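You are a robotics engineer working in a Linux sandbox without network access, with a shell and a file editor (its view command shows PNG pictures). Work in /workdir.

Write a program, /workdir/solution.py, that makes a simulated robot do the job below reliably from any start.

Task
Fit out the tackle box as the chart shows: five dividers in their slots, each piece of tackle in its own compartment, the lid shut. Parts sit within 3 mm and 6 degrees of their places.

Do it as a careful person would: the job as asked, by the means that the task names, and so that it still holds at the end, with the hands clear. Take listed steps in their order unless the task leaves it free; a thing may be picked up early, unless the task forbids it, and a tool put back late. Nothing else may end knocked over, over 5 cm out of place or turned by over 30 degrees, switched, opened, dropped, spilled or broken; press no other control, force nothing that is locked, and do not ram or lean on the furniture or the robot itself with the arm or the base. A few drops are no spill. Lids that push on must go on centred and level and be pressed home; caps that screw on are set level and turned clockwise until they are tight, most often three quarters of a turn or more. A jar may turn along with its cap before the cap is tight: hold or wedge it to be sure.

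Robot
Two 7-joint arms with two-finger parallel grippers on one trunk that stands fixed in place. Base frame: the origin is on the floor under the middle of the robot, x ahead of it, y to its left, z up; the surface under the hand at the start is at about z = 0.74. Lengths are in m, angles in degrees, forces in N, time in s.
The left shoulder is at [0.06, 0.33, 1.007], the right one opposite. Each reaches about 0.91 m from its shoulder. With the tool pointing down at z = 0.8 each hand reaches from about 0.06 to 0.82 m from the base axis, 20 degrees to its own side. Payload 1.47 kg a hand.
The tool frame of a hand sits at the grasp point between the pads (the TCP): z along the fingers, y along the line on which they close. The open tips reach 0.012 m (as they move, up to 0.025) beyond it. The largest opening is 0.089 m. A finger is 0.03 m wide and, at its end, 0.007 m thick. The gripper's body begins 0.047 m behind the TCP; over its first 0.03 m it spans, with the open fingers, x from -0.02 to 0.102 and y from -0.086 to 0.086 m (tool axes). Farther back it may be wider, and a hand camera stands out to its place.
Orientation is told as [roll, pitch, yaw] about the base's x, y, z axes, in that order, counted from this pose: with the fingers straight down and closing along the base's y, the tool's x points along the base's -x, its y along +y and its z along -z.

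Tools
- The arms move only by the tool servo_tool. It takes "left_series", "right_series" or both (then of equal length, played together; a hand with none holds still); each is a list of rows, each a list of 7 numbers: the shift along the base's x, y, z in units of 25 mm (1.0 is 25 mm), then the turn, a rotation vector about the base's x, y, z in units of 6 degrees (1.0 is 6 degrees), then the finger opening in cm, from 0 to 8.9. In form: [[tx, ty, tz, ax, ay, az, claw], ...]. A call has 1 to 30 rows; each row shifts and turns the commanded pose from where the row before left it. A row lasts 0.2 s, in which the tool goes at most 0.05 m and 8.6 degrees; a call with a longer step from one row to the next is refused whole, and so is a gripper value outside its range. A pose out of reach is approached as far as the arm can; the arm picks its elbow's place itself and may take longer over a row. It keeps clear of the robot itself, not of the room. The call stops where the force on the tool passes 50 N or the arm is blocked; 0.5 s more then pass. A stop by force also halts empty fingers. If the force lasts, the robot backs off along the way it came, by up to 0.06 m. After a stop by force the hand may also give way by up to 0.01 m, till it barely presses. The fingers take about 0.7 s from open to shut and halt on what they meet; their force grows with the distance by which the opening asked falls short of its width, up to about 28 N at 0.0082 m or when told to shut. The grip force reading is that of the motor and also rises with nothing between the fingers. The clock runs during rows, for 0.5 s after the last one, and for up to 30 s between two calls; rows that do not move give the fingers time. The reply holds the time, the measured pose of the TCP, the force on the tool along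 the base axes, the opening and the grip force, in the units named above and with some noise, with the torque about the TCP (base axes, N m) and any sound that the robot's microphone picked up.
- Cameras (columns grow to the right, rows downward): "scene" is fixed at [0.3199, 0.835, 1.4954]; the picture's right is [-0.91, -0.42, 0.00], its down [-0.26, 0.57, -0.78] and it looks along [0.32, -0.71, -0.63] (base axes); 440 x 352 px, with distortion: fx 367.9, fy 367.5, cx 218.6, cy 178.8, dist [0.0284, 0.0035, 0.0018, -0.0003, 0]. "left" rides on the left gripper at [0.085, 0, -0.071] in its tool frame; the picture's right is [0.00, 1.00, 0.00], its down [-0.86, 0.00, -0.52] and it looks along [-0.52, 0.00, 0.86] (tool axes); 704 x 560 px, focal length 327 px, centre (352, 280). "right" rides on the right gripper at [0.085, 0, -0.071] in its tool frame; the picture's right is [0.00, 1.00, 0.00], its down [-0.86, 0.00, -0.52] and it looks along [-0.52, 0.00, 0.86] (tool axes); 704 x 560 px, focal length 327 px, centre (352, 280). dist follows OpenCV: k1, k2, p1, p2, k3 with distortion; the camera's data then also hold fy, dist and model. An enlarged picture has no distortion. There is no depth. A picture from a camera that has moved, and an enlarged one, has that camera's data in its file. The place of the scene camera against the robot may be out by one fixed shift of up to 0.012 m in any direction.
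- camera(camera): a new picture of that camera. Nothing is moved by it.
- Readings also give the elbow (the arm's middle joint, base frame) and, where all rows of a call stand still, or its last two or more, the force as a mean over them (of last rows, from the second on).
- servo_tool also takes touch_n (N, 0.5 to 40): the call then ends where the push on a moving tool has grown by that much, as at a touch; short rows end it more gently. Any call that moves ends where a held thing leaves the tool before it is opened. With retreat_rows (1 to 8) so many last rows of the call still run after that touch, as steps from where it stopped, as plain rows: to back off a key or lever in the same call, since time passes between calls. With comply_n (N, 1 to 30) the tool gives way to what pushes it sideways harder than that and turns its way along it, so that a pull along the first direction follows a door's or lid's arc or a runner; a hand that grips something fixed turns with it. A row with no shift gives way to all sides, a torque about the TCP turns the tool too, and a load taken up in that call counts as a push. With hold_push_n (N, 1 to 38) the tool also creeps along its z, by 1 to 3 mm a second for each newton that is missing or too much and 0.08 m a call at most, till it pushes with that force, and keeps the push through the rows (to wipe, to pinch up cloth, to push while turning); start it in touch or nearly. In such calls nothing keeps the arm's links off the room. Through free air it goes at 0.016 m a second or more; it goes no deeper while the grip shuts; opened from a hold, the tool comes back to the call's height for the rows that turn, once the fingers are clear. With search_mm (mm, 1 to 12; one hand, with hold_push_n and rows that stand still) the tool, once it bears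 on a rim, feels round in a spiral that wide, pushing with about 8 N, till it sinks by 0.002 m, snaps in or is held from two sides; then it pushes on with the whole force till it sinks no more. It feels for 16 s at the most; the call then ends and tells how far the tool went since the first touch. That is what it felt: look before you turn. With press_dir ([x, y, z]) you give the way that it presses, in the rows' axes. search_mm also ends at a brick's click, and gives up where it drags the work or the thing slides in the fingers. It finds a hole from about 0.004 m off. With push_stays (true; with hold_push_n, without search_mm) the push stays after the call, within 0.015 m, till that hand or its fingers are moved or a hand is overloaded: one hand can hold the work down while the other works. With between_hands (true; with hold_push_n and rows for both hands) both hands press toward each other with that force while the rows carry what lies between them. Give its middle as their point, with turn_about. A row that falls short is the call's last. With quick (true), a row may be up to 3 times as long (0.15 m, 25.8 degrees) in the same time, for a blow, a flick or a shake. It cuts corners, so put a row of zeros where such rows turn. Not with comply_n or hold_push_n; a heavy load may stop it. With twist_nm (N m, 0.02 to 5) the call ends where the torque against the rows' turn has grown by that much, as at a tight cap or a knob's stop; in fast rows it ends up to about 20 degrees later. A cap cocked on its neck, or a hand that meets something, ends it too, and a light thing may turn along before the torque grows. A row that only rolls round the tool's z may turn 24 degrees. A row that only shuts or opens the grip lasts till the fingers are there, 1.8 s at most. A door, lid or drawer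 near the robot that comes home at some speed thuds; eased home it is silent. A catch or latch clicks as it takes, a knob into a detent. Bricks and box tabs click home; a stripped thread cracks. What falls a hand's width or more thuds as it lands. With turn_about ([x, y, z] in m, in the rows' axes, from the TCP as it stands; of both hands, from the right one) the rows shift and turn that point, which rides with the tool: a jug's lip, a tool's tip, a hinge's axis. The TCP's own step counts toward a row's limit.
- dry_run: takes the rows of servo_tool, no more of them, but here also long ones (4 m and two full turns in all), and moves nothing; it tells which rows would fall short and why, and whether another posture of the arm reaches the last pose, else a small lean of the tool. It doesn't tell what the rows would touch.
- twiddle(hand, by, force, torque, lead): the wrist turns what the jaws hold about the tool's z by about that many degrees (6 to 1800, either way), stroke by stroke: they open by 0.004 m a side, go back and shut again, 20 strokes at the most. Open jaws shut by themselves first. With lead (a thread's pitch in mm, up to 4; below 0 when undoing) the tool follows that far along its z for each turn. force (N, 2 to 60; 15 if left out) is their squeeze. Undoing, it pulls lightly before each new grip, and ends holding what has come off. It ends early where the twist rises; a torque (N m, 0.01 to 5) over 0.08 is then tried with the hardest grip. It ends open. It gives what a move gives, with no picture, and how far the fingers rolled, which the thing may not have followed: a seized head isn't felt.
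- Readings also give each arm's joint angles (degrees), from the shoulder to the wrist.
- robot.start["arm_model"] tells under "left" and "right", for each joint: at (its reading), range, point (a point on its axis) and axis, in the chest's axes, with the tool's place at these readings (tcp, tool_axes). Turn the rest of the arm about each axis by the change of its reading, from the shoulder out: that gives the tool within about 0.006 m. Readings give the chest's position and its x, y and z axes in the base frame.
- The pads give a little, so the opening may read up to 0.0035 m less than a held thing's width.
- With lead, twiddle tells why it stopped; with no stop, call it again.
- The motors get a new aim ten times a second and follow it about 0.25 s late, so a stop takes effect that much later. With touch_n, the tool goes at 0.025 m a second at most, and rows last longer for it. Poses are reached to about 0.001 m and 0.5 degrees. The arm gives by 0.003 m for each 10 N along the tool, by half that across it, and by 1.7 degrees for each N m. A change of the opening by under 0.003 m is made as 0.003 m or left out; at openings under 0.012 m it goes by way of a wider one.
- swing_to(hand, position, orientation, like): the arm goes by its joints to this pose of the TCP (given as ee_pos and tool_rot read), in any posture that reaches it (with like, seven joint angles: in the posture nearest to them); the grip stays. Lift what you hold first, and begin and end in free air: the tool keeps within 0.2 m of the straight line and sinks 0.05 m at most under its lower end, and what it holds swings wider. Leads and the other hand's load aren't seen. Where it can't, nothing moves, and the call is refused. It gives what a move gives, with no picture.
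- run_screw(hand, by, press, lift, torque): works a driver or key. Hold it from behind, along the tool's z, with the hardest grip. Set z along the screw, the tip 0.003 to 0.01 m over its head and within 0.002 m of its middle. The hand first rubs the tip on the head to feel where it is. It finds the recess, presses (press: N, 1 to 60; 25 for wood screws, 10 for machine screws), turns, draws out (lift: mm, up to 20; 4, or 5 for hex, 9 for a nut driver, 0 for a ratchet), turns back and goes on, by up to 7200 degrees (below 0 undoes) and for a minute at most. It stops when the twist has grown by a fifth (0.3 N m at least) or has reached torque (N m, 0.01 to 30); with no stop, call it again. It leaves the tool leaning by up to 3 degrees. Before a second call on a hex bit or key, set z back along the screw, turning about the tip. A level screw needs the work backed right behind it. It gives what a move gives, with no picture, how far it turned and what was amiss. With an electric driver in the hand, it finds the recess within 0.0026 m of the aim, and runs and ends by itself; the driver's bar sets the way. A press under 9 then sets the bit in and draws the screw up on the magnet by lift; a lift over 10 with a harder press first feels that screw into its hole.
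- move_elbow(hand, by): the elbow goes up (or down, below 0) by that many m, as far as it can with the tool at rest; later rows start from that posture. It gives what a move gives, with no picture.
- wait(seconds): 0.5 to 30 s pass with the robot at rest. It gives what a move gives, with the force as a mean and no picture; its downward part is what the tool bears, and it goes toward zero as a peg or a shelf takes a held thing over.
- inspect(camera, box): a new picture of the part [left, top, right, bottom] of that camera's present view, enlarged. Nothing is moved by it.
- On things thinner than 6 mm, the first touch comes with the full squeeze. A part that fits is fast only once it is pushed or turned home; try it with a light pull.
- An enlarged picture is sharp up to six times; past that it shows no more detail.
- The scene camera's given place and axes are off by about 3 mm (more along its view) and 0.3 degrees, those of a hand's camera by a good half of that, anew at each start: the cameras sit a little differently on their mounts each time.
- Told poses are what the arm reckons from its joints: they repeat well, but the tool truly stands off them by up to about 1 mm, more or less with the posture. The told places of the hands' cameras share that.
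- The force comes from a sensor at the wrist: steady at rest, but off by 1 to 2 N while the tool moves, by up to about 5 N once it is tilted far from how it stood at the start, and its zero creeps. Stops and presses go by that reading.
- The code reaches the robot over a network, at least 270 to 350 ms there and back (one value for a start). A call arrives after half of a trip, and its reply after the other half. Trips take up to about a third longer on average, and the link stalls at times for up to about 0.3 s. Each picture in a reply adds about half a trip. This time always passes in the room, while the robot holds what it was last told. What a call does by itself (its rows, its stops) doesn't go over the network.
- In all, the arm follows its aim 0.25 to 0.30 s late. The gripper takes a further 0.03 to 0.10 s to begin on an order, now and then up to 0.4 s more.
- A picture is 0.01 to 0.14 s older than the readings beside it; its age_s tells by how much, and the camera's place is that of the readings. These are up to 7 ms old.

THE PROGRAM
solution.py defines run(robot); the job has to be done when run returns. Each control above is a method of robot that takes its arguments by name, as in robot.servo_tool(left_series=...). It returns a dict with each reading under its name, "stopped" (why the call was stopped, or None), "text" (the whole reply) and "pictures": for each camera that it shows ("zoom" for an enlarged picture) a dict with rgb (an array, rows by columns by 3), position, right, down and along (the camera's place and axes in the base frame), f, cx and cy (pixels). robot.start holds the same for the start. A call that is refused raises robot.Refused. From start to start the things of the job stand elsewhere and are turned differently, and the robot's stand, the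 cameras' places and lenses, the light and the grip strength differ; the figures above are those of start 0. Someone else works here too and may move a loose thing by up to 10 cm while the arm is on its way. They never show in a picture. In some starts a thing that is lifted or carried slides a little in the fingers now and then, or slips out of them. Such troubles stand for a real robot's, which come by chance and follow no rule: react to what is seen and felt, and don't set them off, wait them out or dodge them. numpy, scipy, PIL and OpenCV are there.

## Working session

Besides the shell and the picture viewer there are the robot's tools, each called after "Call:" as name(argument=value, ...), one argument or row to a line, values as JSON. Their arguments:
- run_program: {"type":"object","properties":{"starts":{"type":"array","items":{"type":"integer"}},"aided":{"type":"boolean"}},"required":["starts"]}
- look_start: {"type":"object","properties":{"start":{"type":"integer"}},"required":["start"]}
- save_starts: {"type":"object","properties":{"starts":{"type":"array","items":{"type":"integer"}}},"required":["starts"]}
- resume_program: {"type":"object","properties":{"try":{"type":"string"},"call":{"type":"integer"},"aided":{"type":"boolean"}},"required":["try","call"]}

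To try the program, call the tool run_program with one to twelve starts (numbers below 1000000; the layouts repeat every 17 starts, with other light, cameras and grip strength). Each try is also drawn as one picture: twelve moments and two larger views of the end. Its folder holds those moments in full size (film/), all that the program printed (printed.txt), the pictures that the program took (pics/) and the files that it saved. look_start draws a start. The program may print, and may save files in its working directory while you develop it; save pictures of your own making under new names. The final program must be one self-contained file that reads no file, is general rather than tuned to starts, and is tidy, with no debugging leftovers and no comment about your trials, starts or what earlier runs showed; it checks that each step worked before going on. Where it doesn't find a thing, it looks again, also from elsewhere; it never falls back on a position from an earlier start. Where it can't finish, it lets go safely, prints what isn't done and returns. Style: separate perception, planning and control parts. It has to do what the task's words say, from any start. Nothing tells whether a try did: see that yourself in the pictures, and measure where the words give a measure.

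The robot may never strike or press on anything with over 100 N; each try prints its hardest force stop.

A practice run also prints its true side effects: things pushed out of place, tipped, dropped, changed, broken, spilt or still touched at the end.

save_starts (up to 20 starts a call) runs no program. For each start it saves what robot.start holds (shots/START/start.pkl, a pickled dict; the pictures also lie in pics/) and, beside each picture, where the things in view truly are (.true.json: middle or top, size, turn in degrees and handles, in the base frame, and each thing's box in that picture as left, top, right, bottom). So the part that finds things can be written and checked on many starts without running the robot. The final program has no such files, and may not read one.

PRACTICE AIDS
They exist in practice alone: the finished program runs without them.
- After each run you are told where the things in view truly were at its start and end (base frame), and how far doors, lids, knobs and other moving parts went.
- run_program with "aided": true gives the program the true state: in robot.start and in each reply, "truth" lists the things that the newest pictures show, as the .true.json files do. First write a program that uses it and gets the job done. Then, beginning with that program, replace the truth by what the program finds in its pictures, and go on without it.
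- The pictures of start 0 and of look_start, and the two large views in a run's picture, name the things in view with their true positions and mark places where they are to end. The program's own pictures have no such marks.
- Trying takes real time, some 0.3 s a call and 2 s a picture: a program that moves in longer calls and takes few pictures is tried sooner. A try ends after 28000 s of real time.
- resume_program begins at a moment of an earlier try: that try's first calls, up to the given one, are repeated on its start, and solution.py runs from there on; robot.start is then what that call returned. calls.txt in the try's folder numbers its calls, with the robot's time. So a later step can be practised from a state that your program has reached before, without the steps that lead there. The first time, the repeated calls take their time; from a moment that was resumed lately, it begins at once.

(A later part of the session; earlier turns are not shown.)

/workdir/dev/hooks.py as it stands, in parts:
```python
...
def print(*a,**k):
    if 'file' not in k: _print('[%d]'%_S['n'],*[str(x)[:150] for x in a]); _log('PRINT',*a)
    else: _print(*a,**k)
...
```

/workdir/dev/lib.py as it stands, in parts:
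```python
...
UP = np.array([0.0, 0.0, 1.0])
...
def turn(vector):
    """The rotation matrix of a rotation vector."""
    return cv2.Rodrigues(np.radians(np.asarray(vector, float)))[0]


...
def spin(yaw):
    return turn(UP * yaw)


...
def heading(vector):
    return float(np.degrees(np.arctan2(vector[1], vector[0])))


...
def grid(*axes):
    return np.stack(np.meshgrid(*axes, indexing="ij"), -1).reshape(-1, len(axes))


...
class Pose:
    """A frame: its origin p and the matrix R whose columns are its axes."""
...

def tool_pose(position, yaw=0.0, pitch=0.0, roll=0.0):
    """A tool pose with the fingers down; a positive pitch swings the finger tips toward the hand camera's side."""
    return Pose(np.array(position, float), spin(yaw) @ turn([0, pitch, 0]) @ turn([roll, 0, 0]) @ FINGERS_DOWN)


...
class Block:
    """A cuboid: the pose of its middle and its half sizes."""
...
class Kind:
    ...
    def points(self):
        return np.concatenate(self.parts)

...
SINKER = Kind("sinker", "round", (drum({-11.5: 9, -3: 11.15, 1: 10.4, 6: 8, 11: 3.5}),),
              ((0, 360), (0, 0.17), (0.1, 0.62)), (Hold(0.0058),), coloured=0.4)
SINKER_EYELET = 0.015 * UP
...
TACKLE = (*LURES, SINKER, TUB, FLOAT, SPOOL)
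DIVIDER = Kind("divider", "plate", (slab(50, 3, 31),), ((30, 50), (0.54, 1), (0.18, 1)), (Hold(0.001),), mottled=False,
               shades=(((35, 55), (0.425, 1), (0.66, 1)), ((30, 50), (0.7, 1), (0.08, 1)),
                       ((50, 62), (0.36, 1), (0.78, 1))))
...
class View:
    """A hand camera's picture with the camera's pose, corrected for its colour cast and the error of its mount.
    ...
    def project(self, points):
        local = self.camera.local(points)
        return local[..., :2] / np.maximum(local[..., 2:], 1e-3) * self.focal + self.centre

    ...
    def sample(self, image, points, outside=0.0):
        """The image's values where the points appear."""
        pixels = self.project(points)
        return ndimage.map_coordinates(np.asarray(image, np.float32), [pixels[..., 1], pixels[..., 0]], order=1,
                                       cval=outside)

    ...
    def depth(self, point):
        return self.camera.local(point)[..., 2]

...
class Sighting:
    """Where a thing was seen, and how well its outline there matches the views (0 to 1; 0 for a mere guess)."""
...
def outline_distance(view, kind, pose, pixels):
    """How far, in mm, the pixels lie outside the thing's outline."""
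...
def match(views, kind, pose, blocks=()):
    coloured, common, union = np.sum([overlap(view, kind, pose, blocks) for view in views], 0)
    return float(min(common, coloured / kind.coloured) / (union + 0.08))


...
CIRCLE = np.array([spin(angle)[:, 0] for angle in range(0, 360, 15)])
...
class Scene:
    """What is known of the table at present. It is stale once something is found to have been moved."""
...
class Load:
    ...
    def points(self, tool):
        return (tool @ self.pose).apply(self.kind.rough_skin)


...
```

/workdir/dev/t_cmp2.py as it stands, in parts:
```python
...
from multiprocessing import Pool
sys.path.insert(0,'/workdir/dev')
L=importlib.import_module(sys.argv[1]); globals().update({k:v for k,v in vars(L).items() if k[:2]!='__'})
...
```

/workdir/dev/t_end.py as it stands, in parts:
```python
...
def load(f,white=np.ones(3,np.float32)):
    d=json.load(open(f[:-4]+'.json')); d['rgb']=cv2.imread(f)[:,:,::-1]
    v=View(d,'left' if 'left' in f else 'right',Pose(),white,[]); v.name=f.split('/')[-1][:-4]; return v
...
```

```bash
cd /workdir; sed -n 260,489p src/e_things.py; cat /tmp/vm.py
```

```text
def settle(views, thing, levels, blocks):
    """The sighting refined by knowing that a thing lies on one of the levels, and flat unless it looks otherwise."""
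    kind, pose = thing.kind, thing.pose
    flat = flattened(kind, pose)
    if kind.form == "long":
        pose = level_pose(*pose.p, pose.yaw) @ Pose(R=turn([0, np.degrees(np.arcsin(-pose.R[2, 0])), 0]))
    tilt = flat.apart(pose)[1]
    if tilt < 35 and (kind is DIVIDER or len(levels) == 1):
        lying = max((fit_thing(views, kind, kind.resting(flat, level), LYING_SLACK, blocks, (0.007, 0.004), np.eye(3))
                     for level in levels), key=lambda one: one.match)
        if lying.match > thing.match - 0.04:
            return lying
    if tilt < (30 if kind is SINKER else 12 if kind.form == "round" else 4):
        pose = flat
    lowest = pose.apply(kind.points)[:, 2].min()
    level = min(levels, key=lambda z: abs(z + 0.001 - lowest))
    lying, gap = fit_lying(views, kind, kind.resting(pose, level), blocks), abs(level + 0.001 - lowest)
    return lying if gap < 0.0045 or (gap < 0.01 and lying.match > thing.match - 0.08) else thing


def settle_spool(views, spool, rests, blocks):
    """The sighting of the spool in the best of the rests, as its outline tells little of its tilt; else None."""
    lying = max((fit_lying(views, SPOOL, rest, blocks) for rest in rests),
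                key=lambda one: one.match - np.arccos(min(abs(one.pose.R[:, 2] @ spool.pose.R[:, 2]), 1)) / 5)
    return lying if lying.match > spool.match - 0.06 else None


def fit_lying(views, kind, pose, blocks):
    """The sighting near a pose whose height and tilt are known."""
    return fit_thing(views, kind, pose, LYING_SLACK, blocks, (0.004,), np.eye(3))


def edge_scores(view, kind, pose, others, blocks):
    """How well the thing's outline, moved from a pose to each of some others close by, parts light from dark."""
    contours, _ = cv2.findContours(drawn(view, kind, pose).astype(np.uint8), cv2.RETR_LIST, cv2.CHAIN_APPROX_NONE)
    pixels = np.concatenate([np.zeros((0, 1, 2)), *contours])[:, 0]
    normals = (np.roll(pixels, -3, 0) - np.roll(pixels, 3, 0)) @ [[0, 1], [-1, 0]]
    normals *= 0.001 * view.focal / view.depth(pose.p) / (np.linalg.norm(normals, axis=1, keepdims=True) + 1e-9)
    pairs = np.array([pixels - normals, pixels + normals])[:, is_shown(view, kind, pose, pixels, blocks)]
    pairs = pose.local(view.on_level(pairs[:, ::len(pixels) // 150 + 1], pose.p[2]))
    points = np.array([other.apply(pairs) for other in others])
    light, own = view.sample(np.log(view.val + 0.05), points), view.sample(view.own_colour(kind), points)
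    return (np.clip(light[:, 0] - light[:, 1], 0, 0.3) + 0.1 * (own[:, 0] - own[:, 1])).sum(1)


def eyelet_scores(view, kind, pose, others, blocks):
    """How well bright spots fit the eyelets at a lure's ends, when it is moved from a pose to each of some others."""
    ends = np.outer([kind.points[:, 0].min() - 0.001, kind.points[:, 0].max() + 0.001], [1, 0, 0])
    ends = ends[~view.hidden(view.project(pose.apply(ends)), view.depth(pose.apply(ends)) - 0.004, blocks)]
    size, light = 0.0013 * view.focal / view.depth(pose.p), np.log(view.rgb.min(2) + 0.05)
    spots = cv2.GaussianBlur(light, (0, 0), size) - cv2.GaussianBlur(light, (0, 0), 2 * size)
    return 10 * np.clip(view.sample(spots, np.array([other.apply(ends) for other in others])), 0, 0.3).sum(1)


def sharpened(views, thing, blocks):
    """The sighting of a piece of tackle in the box, refined by its edges, as colours bleed over the dark floor."""
    if thing.kind in (DIVIDER, SINKER):
        return stand_sinker(views, thing) or thing
    kind, pose, shifts = thing.kind, thing.pose, np.linspace(-0.004, 0.004, 17)
    measures = (edge_scores, eyelet_scores) if kind in LURES else (edge_scores,)
    if kind.form == "round":  # Only its top is lit.
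        heights = kind.points @ pose.R[2]
        kind = replace(kind, parts=(kind.points[heights > heights.max() - 0.004],))
    moves = grid(shifts, shifts, [0.0], np.linspace(-5, 5, 11) if kind.form == "long" else [0.0])
    others = [pose.turned(UP * move[3]).shifted(move[:3]) for move in moves]
    scores = sum(measure(view.enlarged or view, kind, pose, others, blocks) for measure in measures for view in views)
    best = moves[scores >= scores.max() - 0.05 * abs(scores.max())].mean(0)
    return replace(thing, pose=pose.turned(UP * best[3]).shifted(best[:3]))


CIRCLE = np.array([spin(angle)[:, 0] for angle in range(0, 360, 15)])


def stand_sinker(views, thing):
    """The sighting of a thing if it is the sinker upright on the box's floor; else None.

    Its grey shows faintly there, but its brass eyelet is a warm spot in an even surround.
    """
    pose, shifts = SINKER.resting(Pose(thing.pose.p), FLOOR_Z), grid(*[np.linspace(-0.008, 0.008, 33)] * 2, [0.0])
    if thing.kind is not SINKER or pose.apart(thing.pose)[0] > 0.002:
        return None
    eyelets, scores = pose.p + SINKER_EYELET + shifts, np.inf
    for view in views:
        level = np.log(view.rgb + 0.04)
        warmth = cv2.GaussianBlur(level[..., 0] - level[..., 2], (0, 0), 0.001 * view.focal / view.depth(pose.p))
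        low, high = np.percentile(view.sample(warmth, eyelets + 0.003 * CIRCLE[:, None]), (40, 75), 0)
        scores = np.minimum(scores, view.sample(warmth, eyelets) - high - (high - low))
    if scores.max() < 0.085:
        return None
    return Sighting(SINKER, pose.shifted(shifts[scores > 0.8 * scores.max()].mean(0)), 0.7, tuple(views))


def stand_tub(views, tub, blocks):
    """The sighting of the tub upright on the box's floor, if the views show its label and rim that way; else None."""
    top = TUB.half[2] * UP

    def least_share(pose):
        label, rim = pose.p + top + 0.0088 * CIRCLE, pose.p + top + 0.012 * CIRCLE
        return min(min(view.sample(view.colour((0, 360), (0, 0.25), (0.25, 1)), label).mean(),
                       view.sample(view.own_colour(TUB), rim).mean() + 0.25) for view in views)

    best = max((sharpened(views, replace(tub, pose=TUB.resting(Pose(point), FLOOR_Z)), blocks)
                for point in (tub.pose.p, tub.pose.apply(top))), key=lambda one: least_share(one.pose))
    return best if least_share(best.pose) > 0.7 else None


def sight_in_place(views, thing, blocks):
    """The sighting of a thing if the views show it about where it was seen before, else None."""
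    kind = thing.kind
    now = (stand_sinker(views, thing)
           or fit_thing(views, kind, thing.pose, slack_of(kind, views[:1]), blocks, (0.007, 0.004)))
    shift, angle = now.pose.apart(thing.pose)
    shows = now.match > (0.2 if kind is DIVIDER else min(0.45, 0.7 * thing.match))
    return now if shows and shift < 0.007 and (angle < 12 or kind.form == "round") else None


def sight_held(views, kind, expected, axes, blocks):
    """The sighting of a thing between fingers that close along the y of the axes, along which it can't slide.

    A divider lies flat against them. Tackle is partly hidden or shaded there; it counts as having slid only where the
    views leave no doubt, and never as having slid upward.
    """
    play = 0.02 if kind is DIVIDER else 1.5
    seen = fit_thing(views, kind, expected, np.array([8, 0.7, 8, play, 10, play]), blocks, (0.012, 0.005, 0.0025), axes)
    unmoved = Sighting(kind, expected, match(views, kind, expected, blocks))
    shift, angle = seen.pose.apart(expected)
    plain = (seen.match > unmoved.match + 0.1 and seen.pose.p[2] < expected.p[2] + 0.002
             and (kind.form == "round" or shift > 0.0065 or angle > 8))
    return seen if seen.match > 0.5 and (plain or kind is DIVIDER) else unmoved


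def is_gone(views, thing, blocks):
    """Whether the views show the place of an earlier sighting without the thing."""
    facing = [view for view in views if view.faces(thing.pose.p, 0.0)]
    coloured, _, shown = sum((overlap(view, thing.kind, thing.pose, blocks) for view in facing), np.zeros(3))
    return thing.match == 0 or (shown > 0.6 and coloured < 0.3 * thing.kind.coloured * shown)


def is_part_of(thing, other):
    """Whether a sighting merely shows a part of another, better seen thing."""
    inside = other.distance(thing.pose.apply(thing.kind.rough_skin)) < 0.003
    return other.kind is not thing.kind and other.match > thing.match - 0.05 and inside.mean() > 0.55


def distinct(things):
    """The sightings without those that repeat an earlier one."""
    return [thing for number, thing in enumerate(things)
            if all(thing.pose.apart(earlier.pose)[0] > 0.025 for earlier in things[:number])]


def sight_racked(views, rack, place, blocks):
    """The sighting of a divider at a place in the rack. It may lean there; the fingers will set it upright."""
    blocks = [*blocks, *rack_blocks(rack)[1:],
              *(Block(other, DIVIDER.half) for other in rack_places(rack) if other.apart(place)[0] > RACK_PITCH / 2)]
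    foot = Pose(np.array([0, 0, 0.004 - DIVIDER.half[2]]))
    guess = max((place @ foot @ Pose(R=turn([lean, 0, 0])) @ foot.inverse() for lean in (0, -10, 10)),
                key=lambda pose: match(views, DIVIDER, pose, blocks))
    seen = fit_thing(views, DIVIDER, guess, np.array([4, 1, 0.05, 3, 0.1, 0.5]), blocks, (0.006, 0.003))
    along, across, _ = place.local((seen.pose @ foot).p)
    return replace(seen, pose=place.shifted(along * place.R[:, 0]), match=seen.match * (abs(across) < 0.0035))


def is_seated(views, seat, blocks):
    """Whether the views show a divider's top edge just where it lies when the divider is right down in a seat."""
    edge, verdicts = seat.apply(grid(np.linspace(-0.018, 0.018, 9), [0.0], [DIVIDER.half[2]])), []
    for view in views:
        across = unit(cross(seat.R[:, 0], view.camera.p - edge[4]))
        across *= np.copysign(1, across[2])
        shown = edge[~view.hidden(view.project(edge), view.depth(edge) - 0.004, blocks)]
        if len(shown) > 4:
            margin = 0.003 + DIVIDER.half[1] * abs(across @ seat.R[:, 1]) + 2 * view.depth(edge[4]) / view.focal
            on = view.sample(view.own_colour(DIVIDER) | view.colour(*SHINING_EDGE), shown - 0.001 * across[2] * across)
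            beyond = view.sample(view.own_colour(DIVIDER), shown + margin * across)
            verdicts.append(on.mean() > 0.5 and beyond.mean() < 0.3)
    return bool(verdicts) and all(verdicts)


def lid_angle(views, box):
    """How far the lid stands open, by where all the views show its tab; None if they don't."""
    tab = grid(np.linspace(-TAB_END + 0.002, -LID_LENGTH - 0.002, 4), np.linspace(-0.017, 0.017, 9), [0.002])
    angles = np.arange(0, 131.0)
    points = np.concatenate([lid_frame(box, angle).apply(tab) for angle in angles])
    yellow = [np.maximum(view.sample(view.own_colour(DIVIDER), points),
                         0.15 * view.hidden(view.project(points), view.depth(points))) for view in views]
    score = np.reshape(yellow, (len(views), len(angles), -1)).mean(2).prod(0) ** (1 / len(views))
    peak = (score > score.max() - 0.05) & (np.abs(angles - angles[score.argmax()]) < 5)
    return float(angles[peak].mean()) if score.max() > 0.35 else None


PLAN_CELL = 0.003


def plan_of(views, colour, z, blocks=()):
    """A plan of the level z over the work area: 1 where most of the views that show a place show that colour there."""
    axes = [np.arange(low, high, PLAN_CELL) for low, high in WORK_AREA.T]
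    points = np.pad(grid(*axes), ((0, 0), (0, 1)), constant_values=z)
    votes = sum((view.sample(view.colour(*colour), points, 0.5) - 0.5) * (view.depth(points) > 0.05)
                * ~view.hidden(view.project(points), view.depth(points), blocks) for view in views)
    return (votes > 0.1).reshape(len(axes[0]), -1).astype(np.uint8)


def bare_table(views):
    """A plan that tells how far round each place the views show nothing but the table's top."""
    plan = cv2.morphologyEx(plan_of(views, TABLE_WOOD, TABLE_Z), cv2.MORPH_CLOSE, disc(1))
    return ndimage.distance_transform_edt(np.pad(plan, 1))[1:-1, 1:-1] * PLAN_CELL


def find_board(views, kind, known, blocks):
    """The pose of a board of light wood: the known one, if any, unless the views clearly show another."""
    plan, cell = plan_of(views, LIGHT_WOOD, BOARD_Z, blocks), PLAN_CELL
    plan = cv2.morphologyEx(cv2.morphologyEx(plan, cv2.MORPH_CLOSE, disc(1)), cv2.MORPH_OPEN, disc(3))
    sightings = []
    for contour in cv2.findContours(plan, cv2.RETR_EXTERNAL, cv2.CHAIN_APPROX_NONE)[0]:
        if 0.4 < cv2.contourArea(contour) * cell ** 2 / (4 * kind.half[0] * kind.half[1]) < 1.7:
            middle, _, yaw = cv2.minAreaRect((contour[:, 0, ::-1] * cell + WORK_AREA[0]).astype(np.float32))
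            sightings += [fit_thing(views, kind, level_pose(*middle, BOARD_Z - kind.half[2], wrap(yaw + way, 180)),
                                    slack_of(kind, views), blocks, (0.03, 0.012, 0.004)) for way in (0, 90)]
    best, least = max(sightings, key=lambda sighting: sighting.match, default=None), 0.6
    if best and known is not None and best.pose.apart(known)[0] > 0.01:
        facing = [view for view in views if view.faces(known.p, kind.half.max())]
        least = max(least, match(facing, kind, known, blocks) + 0.1 if facing else 0.0)
    return best.pose if best and best.match > least else known


def follow_board(views, kind, pose, blocks):
    """The pose of a board that was seen before, refined if the views show it there."""
    if pose is None or not any(view.faces(pose.p, 0.0) for view in views):
        return pose
    seen = fit_thing(views, kind, pose, np.array([5, 5, 0.1, 0.1, 0.1, 3]), blocks)
    return seen.pose if seen.match > 0.78 else pose
import pickle,sys,numpy as np,cv2
tiles=[]
for n in sys.argv[2:]:
    d=pickle.load(open(f'/workdir/runs/{sys.argv[1]}/v{int(n):03d}.pkl','rb'))
    im=cv2.resize(d['pic']['rgb'][...,::-1].copy(),(528,420),interpolation=cv2.INTER_AREA); cv2.putText(im,n,(3,18),0,0.6,(0,255,255),1); tiles.append(im)
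cols=3 if len(tiles)!=4 else 2
while len(tiles)%cols: tiles.append(tiles[0]*0)
cv2.imwrite('/tmp/v2.png',np.vstack([np.hstack(tiles[i:i+cols]) for i in range(0,len(tiles),cols)]))
```

```bash
cd /workdir; cat dev/util.py | head -60; cat > /tmp/crop.py <<'E'
import pickle,sys,numpy as np,cv2
sys.path.insert(0,'/workdir/dev')
from lib import *
run,key=sys.argv[1:3]; tiles=[]
for n in sys.argv[3:]:
    d=pickle.load(open(f'/workdir/runs/{run}/v{int(n):03d}.pkl','rb')); p=d['pic']
    t=[t for t in d['truth'] if key in t['name']]
    if not t: continue
    t=t[0]; q=np.array(t['centre'])-p['position']; z=q@p['along']; u,v=p['cx']+p['f']*(q@p['right'])/z,p['cy']+p['f']*(q@p['down'])/z
    r=float(__import__('os').environ.get('R',0.03))*p['f']/z; s=160/r
    im=cv2.warpAffine(p['rgb'][...,::-1],np.array([[s,0,160-s*u],[0,s,160-s*v]]),(320,320),flags=cv2.INTER_CUBIC)
    cv2.putText(im,f"{n} t{t['tilt']} y{t['yaw']}",(3,18),0,0.6,(0,255,255),1); tiles.append(im)
while len(tiles)%4: tiles.append(tiles[0]*0)
cv2.imwrite('/tmp/v2.png',np.vstack([np.hstack(tiles[i:i+4]) for i in range(0,len(tiles),4)])); print(t)
E
python3 /tmp/crop.py 079_start504 sinker 292 295 309 312 501 504 519 522 537 540 572 575
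```

```text
import pickle
def T(rig,name):
    return [t for t in rig.readings['truth'] if name in t['name']]
def show(h,tag=''):
    r=h.rig.readings
    print(tag,h.side[0],r[h.side+'_ee_pos'],r[h.side+'_tool_rot'],'F',r[h.side+'_ft_force'],'gap',h.gap,r[h.side+'_grip_force'],'j7',r[h.side+'_joint angles'][6],[l[:90] for l in r['text'].split('\n') if not l.startswith(('left','right','chest','t:'))] or '')
def calib(H,box):
    views=[]
    for yaw,pitch in ((0,0),(60,10),(130,0)):
        H.move(tool_pose(box.apply([-0.04,0.04*H.sign,0.17]),yaw*H.sign,pitch))
        views.append(H.look())
    H.mount_error,box=calibrate_mount(views,[fit_box(v,search_box(v,box.p,0.015,[box.yaw])) for v in views])
    print('cal',H.mount_error.p.round(4),turn_vector(H.mount_error.R).round(2),box.p.round(4),round(box.yaw,2))
    return box
def keep(name,v,**k):
    pickle.dump(dict(pic=dict(rgb=(v.rgb*255).round().astype(np.uint8),position=v.camera.p,right=v.camera.R[:,0],down=v.camera.R[:,1],along=v.camera.R[:,2],f=v.focal,cx=v.centre[0]+.5,cy=v.centre[1]+.5),tool=(v.tool.p,v.tool.R),gap=v.gap,**k),open(name+'.pkl','wb'))
{'name': 'bell sinker', 'centre': [0.627, -0.094, 0.755], 'size': [0.023, 0.023, 0.023], 'yaw': 116.0, 'tilt': 152, 'foot_top_z': [0.738, 0.772]}
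```

View /tmp/v2.png

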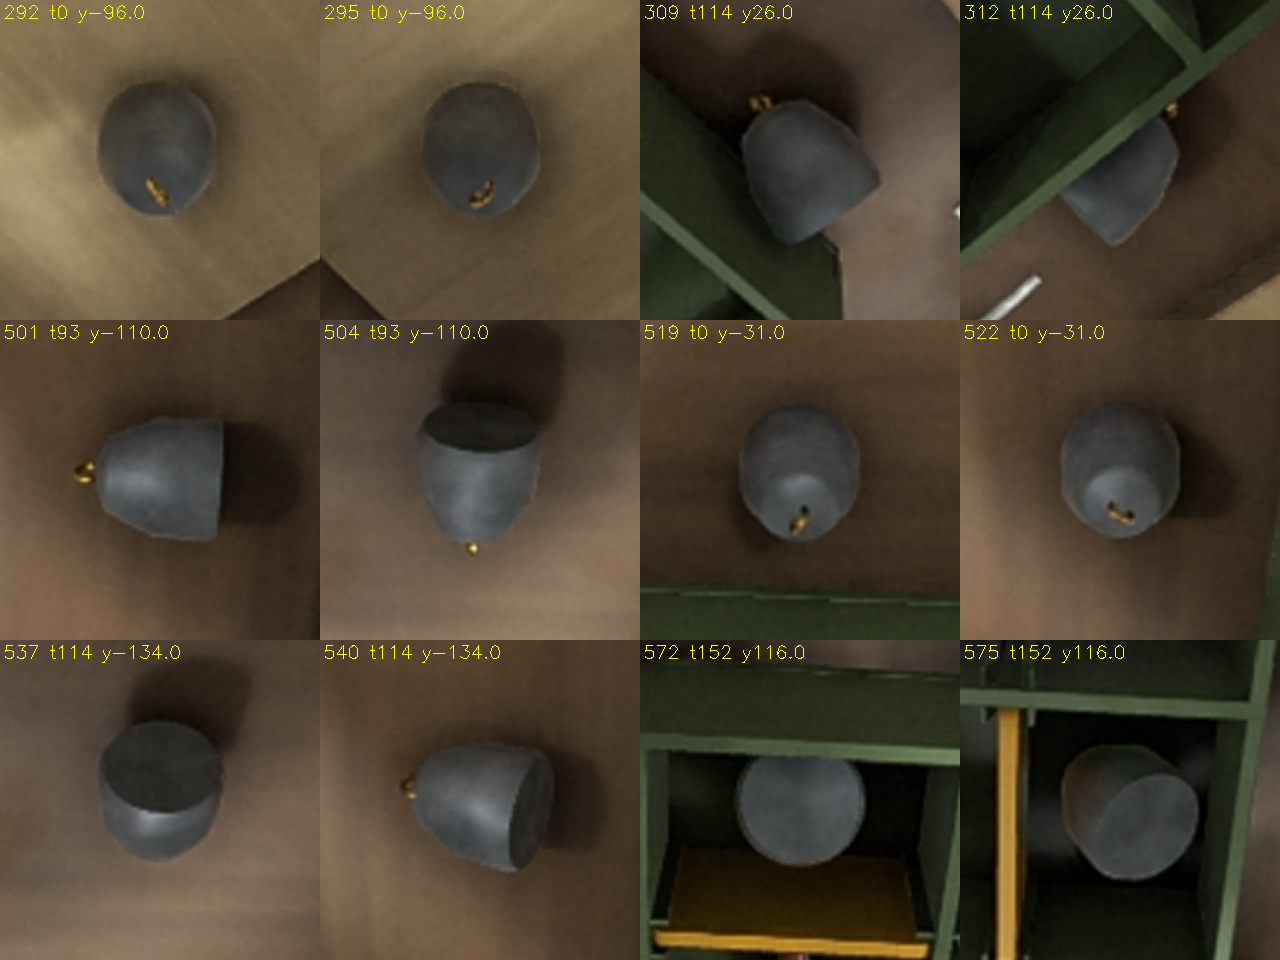

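```bash
cd /workdir; cat src/c_view.py | sed -n 1,91p; cat > dev/sinkers.py <<'E'
import pickle,glob,re,os,sys,numpy as np
sys.path.insert(0,'/workdir/dev')
from lib import *
KN={k.name:k for k in (*TACKLE,DIVIDER)}
def load(run,n):
    d=pickle.load(open(f'{run}/v{n:03d}.pkl','rb')); return d
def cases(kind='sinker'):
    for run in sorted(glob.glob('/workdir/runs/0*')):
        if not os.path.exists(run+'/log.txt'): continue
        for l in open(run+'/log.txt'):
            m=re.match(r'\[(\d+) .*inspect True '+kind+r' m(\S+) err (\S+) yaw \S+ tilt (\d+)/(\d+) (.*)\[(\d+), (\d+)\]',l)
            if m and all(os.path.exists(f'{run}/v{int(m[i]):03d}.pkl') for i in (7,8)):
                yield run,int(m[7]),int(m[8]),int(m[4]),int(m[5]),'OFF' in m[6]
if __name__=='__main__':
    cs=list(cases()); print(len(cs))
    from collections import Counter
    print(Counter((c[5],c[4]>20,c[3]>20) for c in cs))
    for c in cs:
        if not c[5] and (c[3]>20 or c[4]>20): print(c[0][-12:],*c[1:5],end=' | ')
E
python3 dev/sinkers.py; wc -l /tmp/c_*.txt
```

```text
# ======================================================================================================================
# Perception
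# ======================================================================================================================

TINTS = 80


def white_point(picture):
    """A camera's colour cast, from the grey floor that shows beside the warmer wood in a picture's upper half."""
    rgb = np.asarray(picture["rgb"], np.float32) / 255
    rgb = cv2.GaussianBlur(rgb[:len(rgb) // 2], (0, 0), 1.5).reshape(-1, 3)
    rgb = rgb[(rgb.min(1) > 0.08) & (rgb.max(1) < 0.95)]
    if len(rgb) < 500:
        return np.ones(3, np.float32)
    coolness = np.log(rgb[:, 2] / rgb[:, 0])
    white = np.median(rgb[coolness > np.percentile(coolness, 90) - 0.15], 0)
    return white / white.mean()


class View:
    """A hand camera's picture with the camera's pose, corrected for its colour cast and the error of its mount.

    It may come with an enlarged view of the thing that it was taken of.
    """

    def __init__(self, picture, side, mount_error, white, hands):
        axes = np.column_stack([picture["right"], picture["down"], picture["along"]])
        self.told = Pose(np.array(picture["position"], float), Rotation.from_matrix(axes).as_matrix())
        self.camera = self.told @ mount_error
        self.focal = float(picture["f"])
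        self.centre = np.array([picture["cx"], picture["cy"]], float) - 0.5
        self.rgb = np.minimum(np.asarray(picture["rgb"], np.float32) / 255 / white, 1 / white.max())
        self.hue, self.sat, self.val = cv2.split(cv2.cvtColor(cv2.GaussianBlur(self.rgb, (0, 0), 0.8),
                                                              cv2.COLOR_RGB2HSV))
        self.side, self.hands, self.enlarged, self._masks = side, list(hands), None, {}

    @cached_property
    def tint(self):
        """Each pixel's colour, apart from its brightness, as two indices below TINTS."""
        level = np.log(cv2.GaussianBlur(self.rgb, (0, 0), 0.8) + 0.04)
        return np.clip((level[..., [0, 2]] - level[..., [1]]) / 0.03 + TINTS / 2, 0, TINTS - 1).astype(np.uint8)

    def project(self, points):
        local = self.camera.local(points)
        return local[..., :2] / np.maximum(local[..., 2:], 1e-3) * self.focal + self.centre

    def rays(self, pixels):
        flat = (np.asarray(pixels, float) - self.centre) / self.focal
        return np.concatenate([flat, np.ones_like(flat[..., :1])], -1) @ self.camera.R.T

    def on_level(self, pixels, z):
        rays = self.rays(pixels)
        return self.camera.p + rays * (z - self.camera.p[2]) / np.minimum(rays[..., 2:], -1e-3)

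    def sample(self, image, points, outside=0.0):
        """The image's values where the points appear."""
        pixels = self.project(points)
        return ndimage.map_coordinates(np.asarray(image, np.float32), [pixels[..., 1], pixels[..., 0]], order=1,
                                       cval=outside)

    def hidden(self, pixels, depth, blocks=()):
        """Which pixels lie outside the picture, or show a hand or one of the blocks nearer than the depth."""
        rays, size = self.rays(pixels), np.array(self.val.shape[::-1])
        result = ((pixels < 2) | (pixels > size - 3)).any(-1)
        for block in [*self.hands, *blocks]:
            result |= block.grown(0.0015).entry(self.camera.p, rays) < depth
        return result

    def pixel(self, point):
        return np.clip(np.round(self.project(point)), 0, np.array(self.val.shape[::-1]) - 1).astype(int)

    def faces(self, point, radius):
        """Whether a ball round the point comes into the picture."""
        depth, outside = self.depth(point), np.linalg.norm(self.project(point) - self.pixel(point))
        return depth > 0.04 and outside < 1 + radius * self.focal / depth

    def depth(self, point):
        return self.camera.local(point)[..., 2]

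    def colour(self, hue, sat=(0, 1), val=(0, 1)):
        """The mask of pixels within the given ranges."""
        if (hue, sat, val) not in self._masks:
            self._masks[hue, sat, val] = (((self.hue - hue[0]) % 360 <= hue[1] - hue[0]) & (self.sat >= sat[0])
                                          & (self.sat <= sat[1]) & (self.val >= val[0])
                                          & (np.minimum(self.val, 1) <= val[1]))
        return self._masks[hue, sat, val]

    def own_colour(self, kind):
        return reduce(np.logical_or, (self.colour(*shade) for shade in kind.shades), self.colour(*kind.colour))

205
Counter({(False, False, False): 85, (True, False, False): 81, (False, True, True): 15, (True, True, True): 12, (True, False, True): 8, (False, True, False): 3, (False, False, True): 1})
/033_start33 619 622 92 98 | /033_start33 718 721 96 100 | /033_start33 727 730 100 100 | /033_start33 742 745 82 93 | /033_start33 758 761 88 93 | /033_start33 764 767 82 93 | /033_start33 770 773 78 93 | /033_start33 776 779 82 93 | /033_start33 790 793 85 114 | /033_start33 796 799 88 114 | /033_start33 805 808 0 114 | /033_start33 819 823 20 114 | /033_start33 839 843 100 114 | /033_start33 849 852 103 114 | 038_start129 459 462 89 93 | 079_start504 309 312 108 114 | 079_start504 501 504 82 93 | 079_start504 519 522 94 0 | 079_start504 537 540 0 114 |   51 /tmp/c_new.txt
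  49 /tmp/c_old.txt
 100 total
```

```bash
cd /workdir; cat >> dev/sinkers.py <<'E'
def view_of(d):
    return View(d['pic'],d['side'],Pose(),d.get('white',np.ones(3,np.float32)),[Block(Pose(p,R),h) for p,R,h in d['hands']])
def scene_of(d):
    sc=Scene(box=Pose(*d['box']),board=d.get('board') and Pose(*d['board']),rack=d.get('rack') and Pose(*d['rack']),seated=d['seated'])
    sc.things=[Sighting(KN[n],Pose(p,Rm),mt) for n,p,Rm,mt in d['things'] if n in KN]
    return sc
E
cat > /tmp/ey.py <<'E'
import sys; sys.path.insert(0,'/workdir/dev')
from sinkers import *
rng=np.random.default_rng(0)
def warm(view,points):
    level = np.log(view.rgb + 0.04)
    warmth = cv2.GaussianBlur(level[..., 0] - level[..., 2], (0, 0), 0.001 * view.focal / view.depth(points[0]))
    ring=0.003*CIRCLE@view.camera.R.T
    low, high = np.percentile(view.sample(warmth, points + ring[:, None]), (40, 75), 0)
    return view.sample(warmth, points) - high - (high - low)
out=[]
for run,a,b,est,tr,inbox in cases():
    ds=[load(run,n) for n in (a,b)]; vs=[view_of(d) for d in ds]
    t=[t for t in ds[1]['truth'] if 'sinker' in t['name']]
    if not t: continue
    c=np.array(t[0]['centre'])+rng.normal(0,0.001,3)
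    up=c+SINKER_EYELET+grid(*[np.linspace(-0.005,0.005,21)]*2,[-0.002,0,0.002])
    su=np.min([warm(v,up) for v in vs],0).max()
    side=np.array([spin(y)@turn([0,tl,0])@(UP*r) for y in range(0,360,4) for tl in range(85,126,4) for r in (0.013,0.015,0.017)])+c
    ws=np.array([warm(v,side)*(outline_distance(v,SINKER,Pose(c),v.project(side))>-2) for v in vs])
    ss=ws.clip(0).mean(0); k=ss.argmax()
    out.append((inbox,tr,su,ss.max(),heading(side[k]-c),t[0]['yaw'],run[-12:],a,b))
pickle.dump(out,open('/tmp/ey.pkl','wb'))
for inbox in (False,True):
    U=np.array([o[2:4] for o in out if o[0]==inbox and o[1]<20]); print('inbox',inbox,'upright: up',np.percentile(U[:,0],(0,3,10,50)).round(2),'side',np.percentile(U[:,1],(50,90,97,100)).round(2))
    for o in out:
        if o[0]==inbox and (o[1]>=20 or o[2]<0.1): print('  t%d up %.2f side %.2f head %.0f'%o[1:5],*o[6:])
E
python3 /tmp/ey.py
```

```text
inbox False upright: up [-0.05  0.02  0.08  0.17] side [0.09 0.13 0.15 0.19]
  t0 up 0.10 side 0.03 head 88 s/016_start2 69 72
  t0 up 0.03 side 0.03 head 140 s/019_start4 429 432
  t0 up 0.06 side 0.09 head 176 s/025_start4 439 442
  t0 up 0.06 side 0.08 head 48 /029_start19 277 280
  t0 up 0.09 side 0.10 head 40 /031_start23 222 225
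  t0 up 0.10 side 0.07 head 80 /032_start20 291 294
  t0 up 0.02 side 0.09 head 52 /032_start20 306 309
  t0 up 0.03 side 0.04 head -84 /033_start33 604 607
  t98 up -0.01 side 0.12 head 172 /033_start33 619 622
  t100 up -0.03 side 0.04 head 180 /033_start33 718 721
  t100 up -0.01 side 0.10 head 164 /033_start33 727 730
  t93 up -0.04 side 0.07 head 108 /033_start33 742 745
  t93 up -0.02 side 0.10 head -172 /033_start33 758 761
  t93 up -0.03 side 0.19 head 180 /033_start33 764 767
  t93 up -0.04 side 0.19 head 176 /033_start33 770 773
  t93 up -0.05 side 0.17 head 176 /033_start33 776 779
  t114 up -0.04 side 0.03 head 120 /033_start33 790 793
  t114 up -0.04 side 0.06 head 148 /033_start33 796 799
  t114 up -0.02 side 0.05 head 140 /033_start33 805 808
  t114 up -0.02 side 0.20 head 168 /033_start33 819 823
  t114 up -0.03 side 0.24 head 168 /033_start33 839 843
  t114 up -0.04 side 0.10 head 160 /033_start33 849 852
  t0 up 0.10 side 0.05 head 180 /036_start35 281 284
  t93 up -0.02 side 0.30 head 24 038_start129 459 462
  t0 up -0.02 side 0.01 head 128 054_start431 264 267
  t0 up 0.08 side 0.05 head -176 075_start488 319 322
  t0 up -0.05 side 0.11 head 92 075_start489 371 374
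  t0 up 0.07 side 0.05 head 176 075_start492 376 379
  t114 up -0.02 side 0.19 head -16 079_start504 309 312
  t93 up -0.02 side 0.16 head 176 079_start504 501 504
  t114 up -0.03 side 0.08 head 176 079_start504 537 540
inbox True upright: up [0.09 0.1  0.12 0.19] side [0.11 0.17 0.19 0.22]
  t0 up 0.10 side 0.09 head 8 s/019_start4 453 457
  t0 up 0.09 side 0.08 head 84 /033_start27 436 439
  t114 up -0.04 side 0.19 head 12 /033_start33 965 968
  t0 up 0.10 side 0.07 head 48 /036_start35 305 308
  t0 up 0.10 side 0.14 head 4 054_start427 357 362
  t152 up -0.00 side 0.03 head 40 079_start504 572 575
  t152 up -0.00 side 0.04 head 72 079_start504 585 588
  t134 up -0.01 side 0.03 head 100 079_start504 599 602
  t152 up -0.00 side 0.02 head 144 079_start504 614 617
  t152 up 0.00 side 0.06 head 100 079_start504 623 626
  t152 up 0.00 side 0.03 head 68 079_start504 635 638
  t100 up -0.03 side 0.14 head 104 079_start504 659 662
  t114 up -0.03 side 0.23 head 116 079_start504 673 676
  t114 up -0.04 side 0.03 head 64 079_start504 687 690
  t114 up -0.02 side 0.02 head 20 079_start504 701 704
  t114 up -0.02 side 0.04 head 24 079_start504 720 723
```

```bash
cd /workdir; cat > /tmp/crop2.py <<'E'
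import pickle,sys,numpy as np,cv2,os
key=sys.argv[1]; tiles=[]; S=int(os.environ.get('S',200))
for a in sys.argv[2:]:
    run,*ns=a.split(':')
    for n in ns:
        d=pickle.load(open(f'/workdir/runs/{run}/v{int(n):03d}.pkl','rb')); p=d['pic']
        t=[t for t in d['truth'] if key in t['name']]
        if not t: continue
        t=t[0]; q=np.array(t['centre'])-p['position']; z=q@p['along']; u,v=p['cx']+p['f']*(q@p['right'])/z,p['cy']+p['f']*(q@p['down'])/z
        r=float(os.environ.get('R',0.022))*p['f']/z; s=S/2/r
        im=cv2.warpAffine(p['rgb'][...,::-1],np.array([[s,0,S/2-s*u],[0,s,S/2-s*v]]),(S,S),flags=cv2.INTER_CUBIC)
        cv2.putText(im,f"{run[-3:]} {n} t{t['tilt']}",(3,14),0,0.45,(0,255,255),1); tiles.append(im)
C=1200//S
while len(tiles)%C: tiles.append(tiles[0]*0)
cv2.imwrite('/tmp/v2.png',np.vstack([np.hstack(tiles[i:i+C]) for i in range(0,len(tiles),C)]))
E
python3 /tmp/crop2.py sinker 019_start4:429:432 032_start20:306:309 033_start33:604:607:718:721:742:745:790:793:805:808 054_start431:264:267 075_start489:371:374 075_start492:376:379 025_start4:439:442 029_start19:277:280
```

```text
(no output)
```

View /tmp/v2.png

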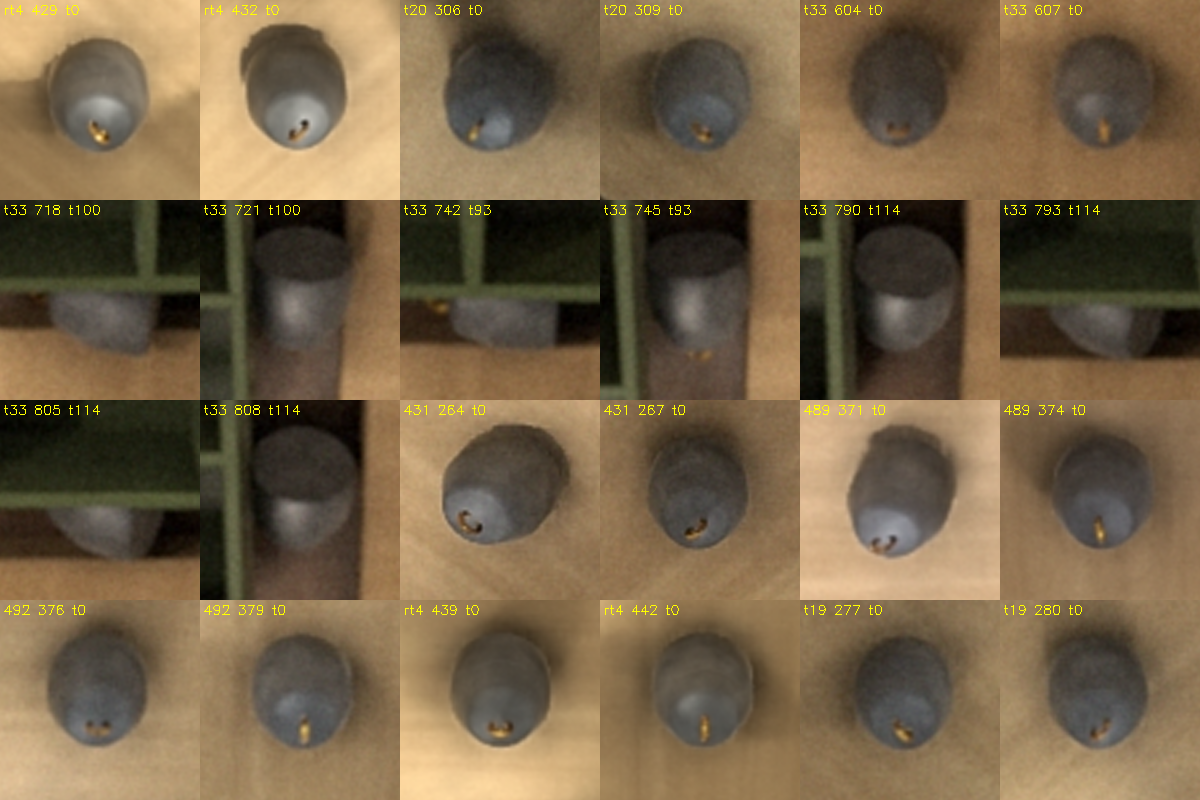

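```bash
cd /workdir; cat > /tmp/ey.py <<'E'
import sys; sys.path.insert(0,'/workdir/dev')
from sinkers import *
rng=np.random.default_rng(0)
def warm(view,points):
    level = np.log(view.rgb + 0.04)
    warmth = cv2.GaussianBlur(level[..., 0] - level[..., 2], (0, 0), 0.001 * view.focal / view.depth(points[0]))
    low, high = np.percentile(view.sample(warmth, points + 0.003*CIRCLE[:, None]), (40, 75), 0)
    return view.sample(warmth, points) - high - (high - low)
out=[]
for run,a,b,est,tr,inbox in cases():
    if inbox and tr<20: continue
    ds=[load(run,n) for n in (a,b)]; vs=[view_of(d) for d in ds]
    t=[t for t in ds[1]['truth'] if 'sinker' in t['name']]
    if not t: continue
    c=np.array(t[0]['centre'])+rng.normal(0,0.001,3)
    up=c+SINKER_EYELET+grid(*[np.linspace(-0.004,0.004,17)]*2,[0])
    su=[warm(v,up).max() for v in vs]
    out.append((inbox,tr,max(su),min(su),run[-12:],a,b))
U=np.array([o[2] for o in out if o[1]<20]); print(len(U),np.sort(U)[:12].round(2))
for o in sorted(out,key=lambda o:-o[2]):
    if o[1]>=20 and o[2]>0.01 or o[1]<20 and o[2]<0.12: print(o[0],'t%d %.2f %.2f'%o[1:4],*o[4:])
E
python3 /tmp/ey.py; wc -l /tmp/c_*.txt
```

```text
86 [0.14 0.15 0.17 0.17 0.17 0.17 0.18 0.18 0.18 0.19 0.19 0.19]
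False t93 0.02 -0.02 /033_start33 770 773
  155 /tmp/c_new.txt
  156 /tmp/c_old.txt
  311 total
```

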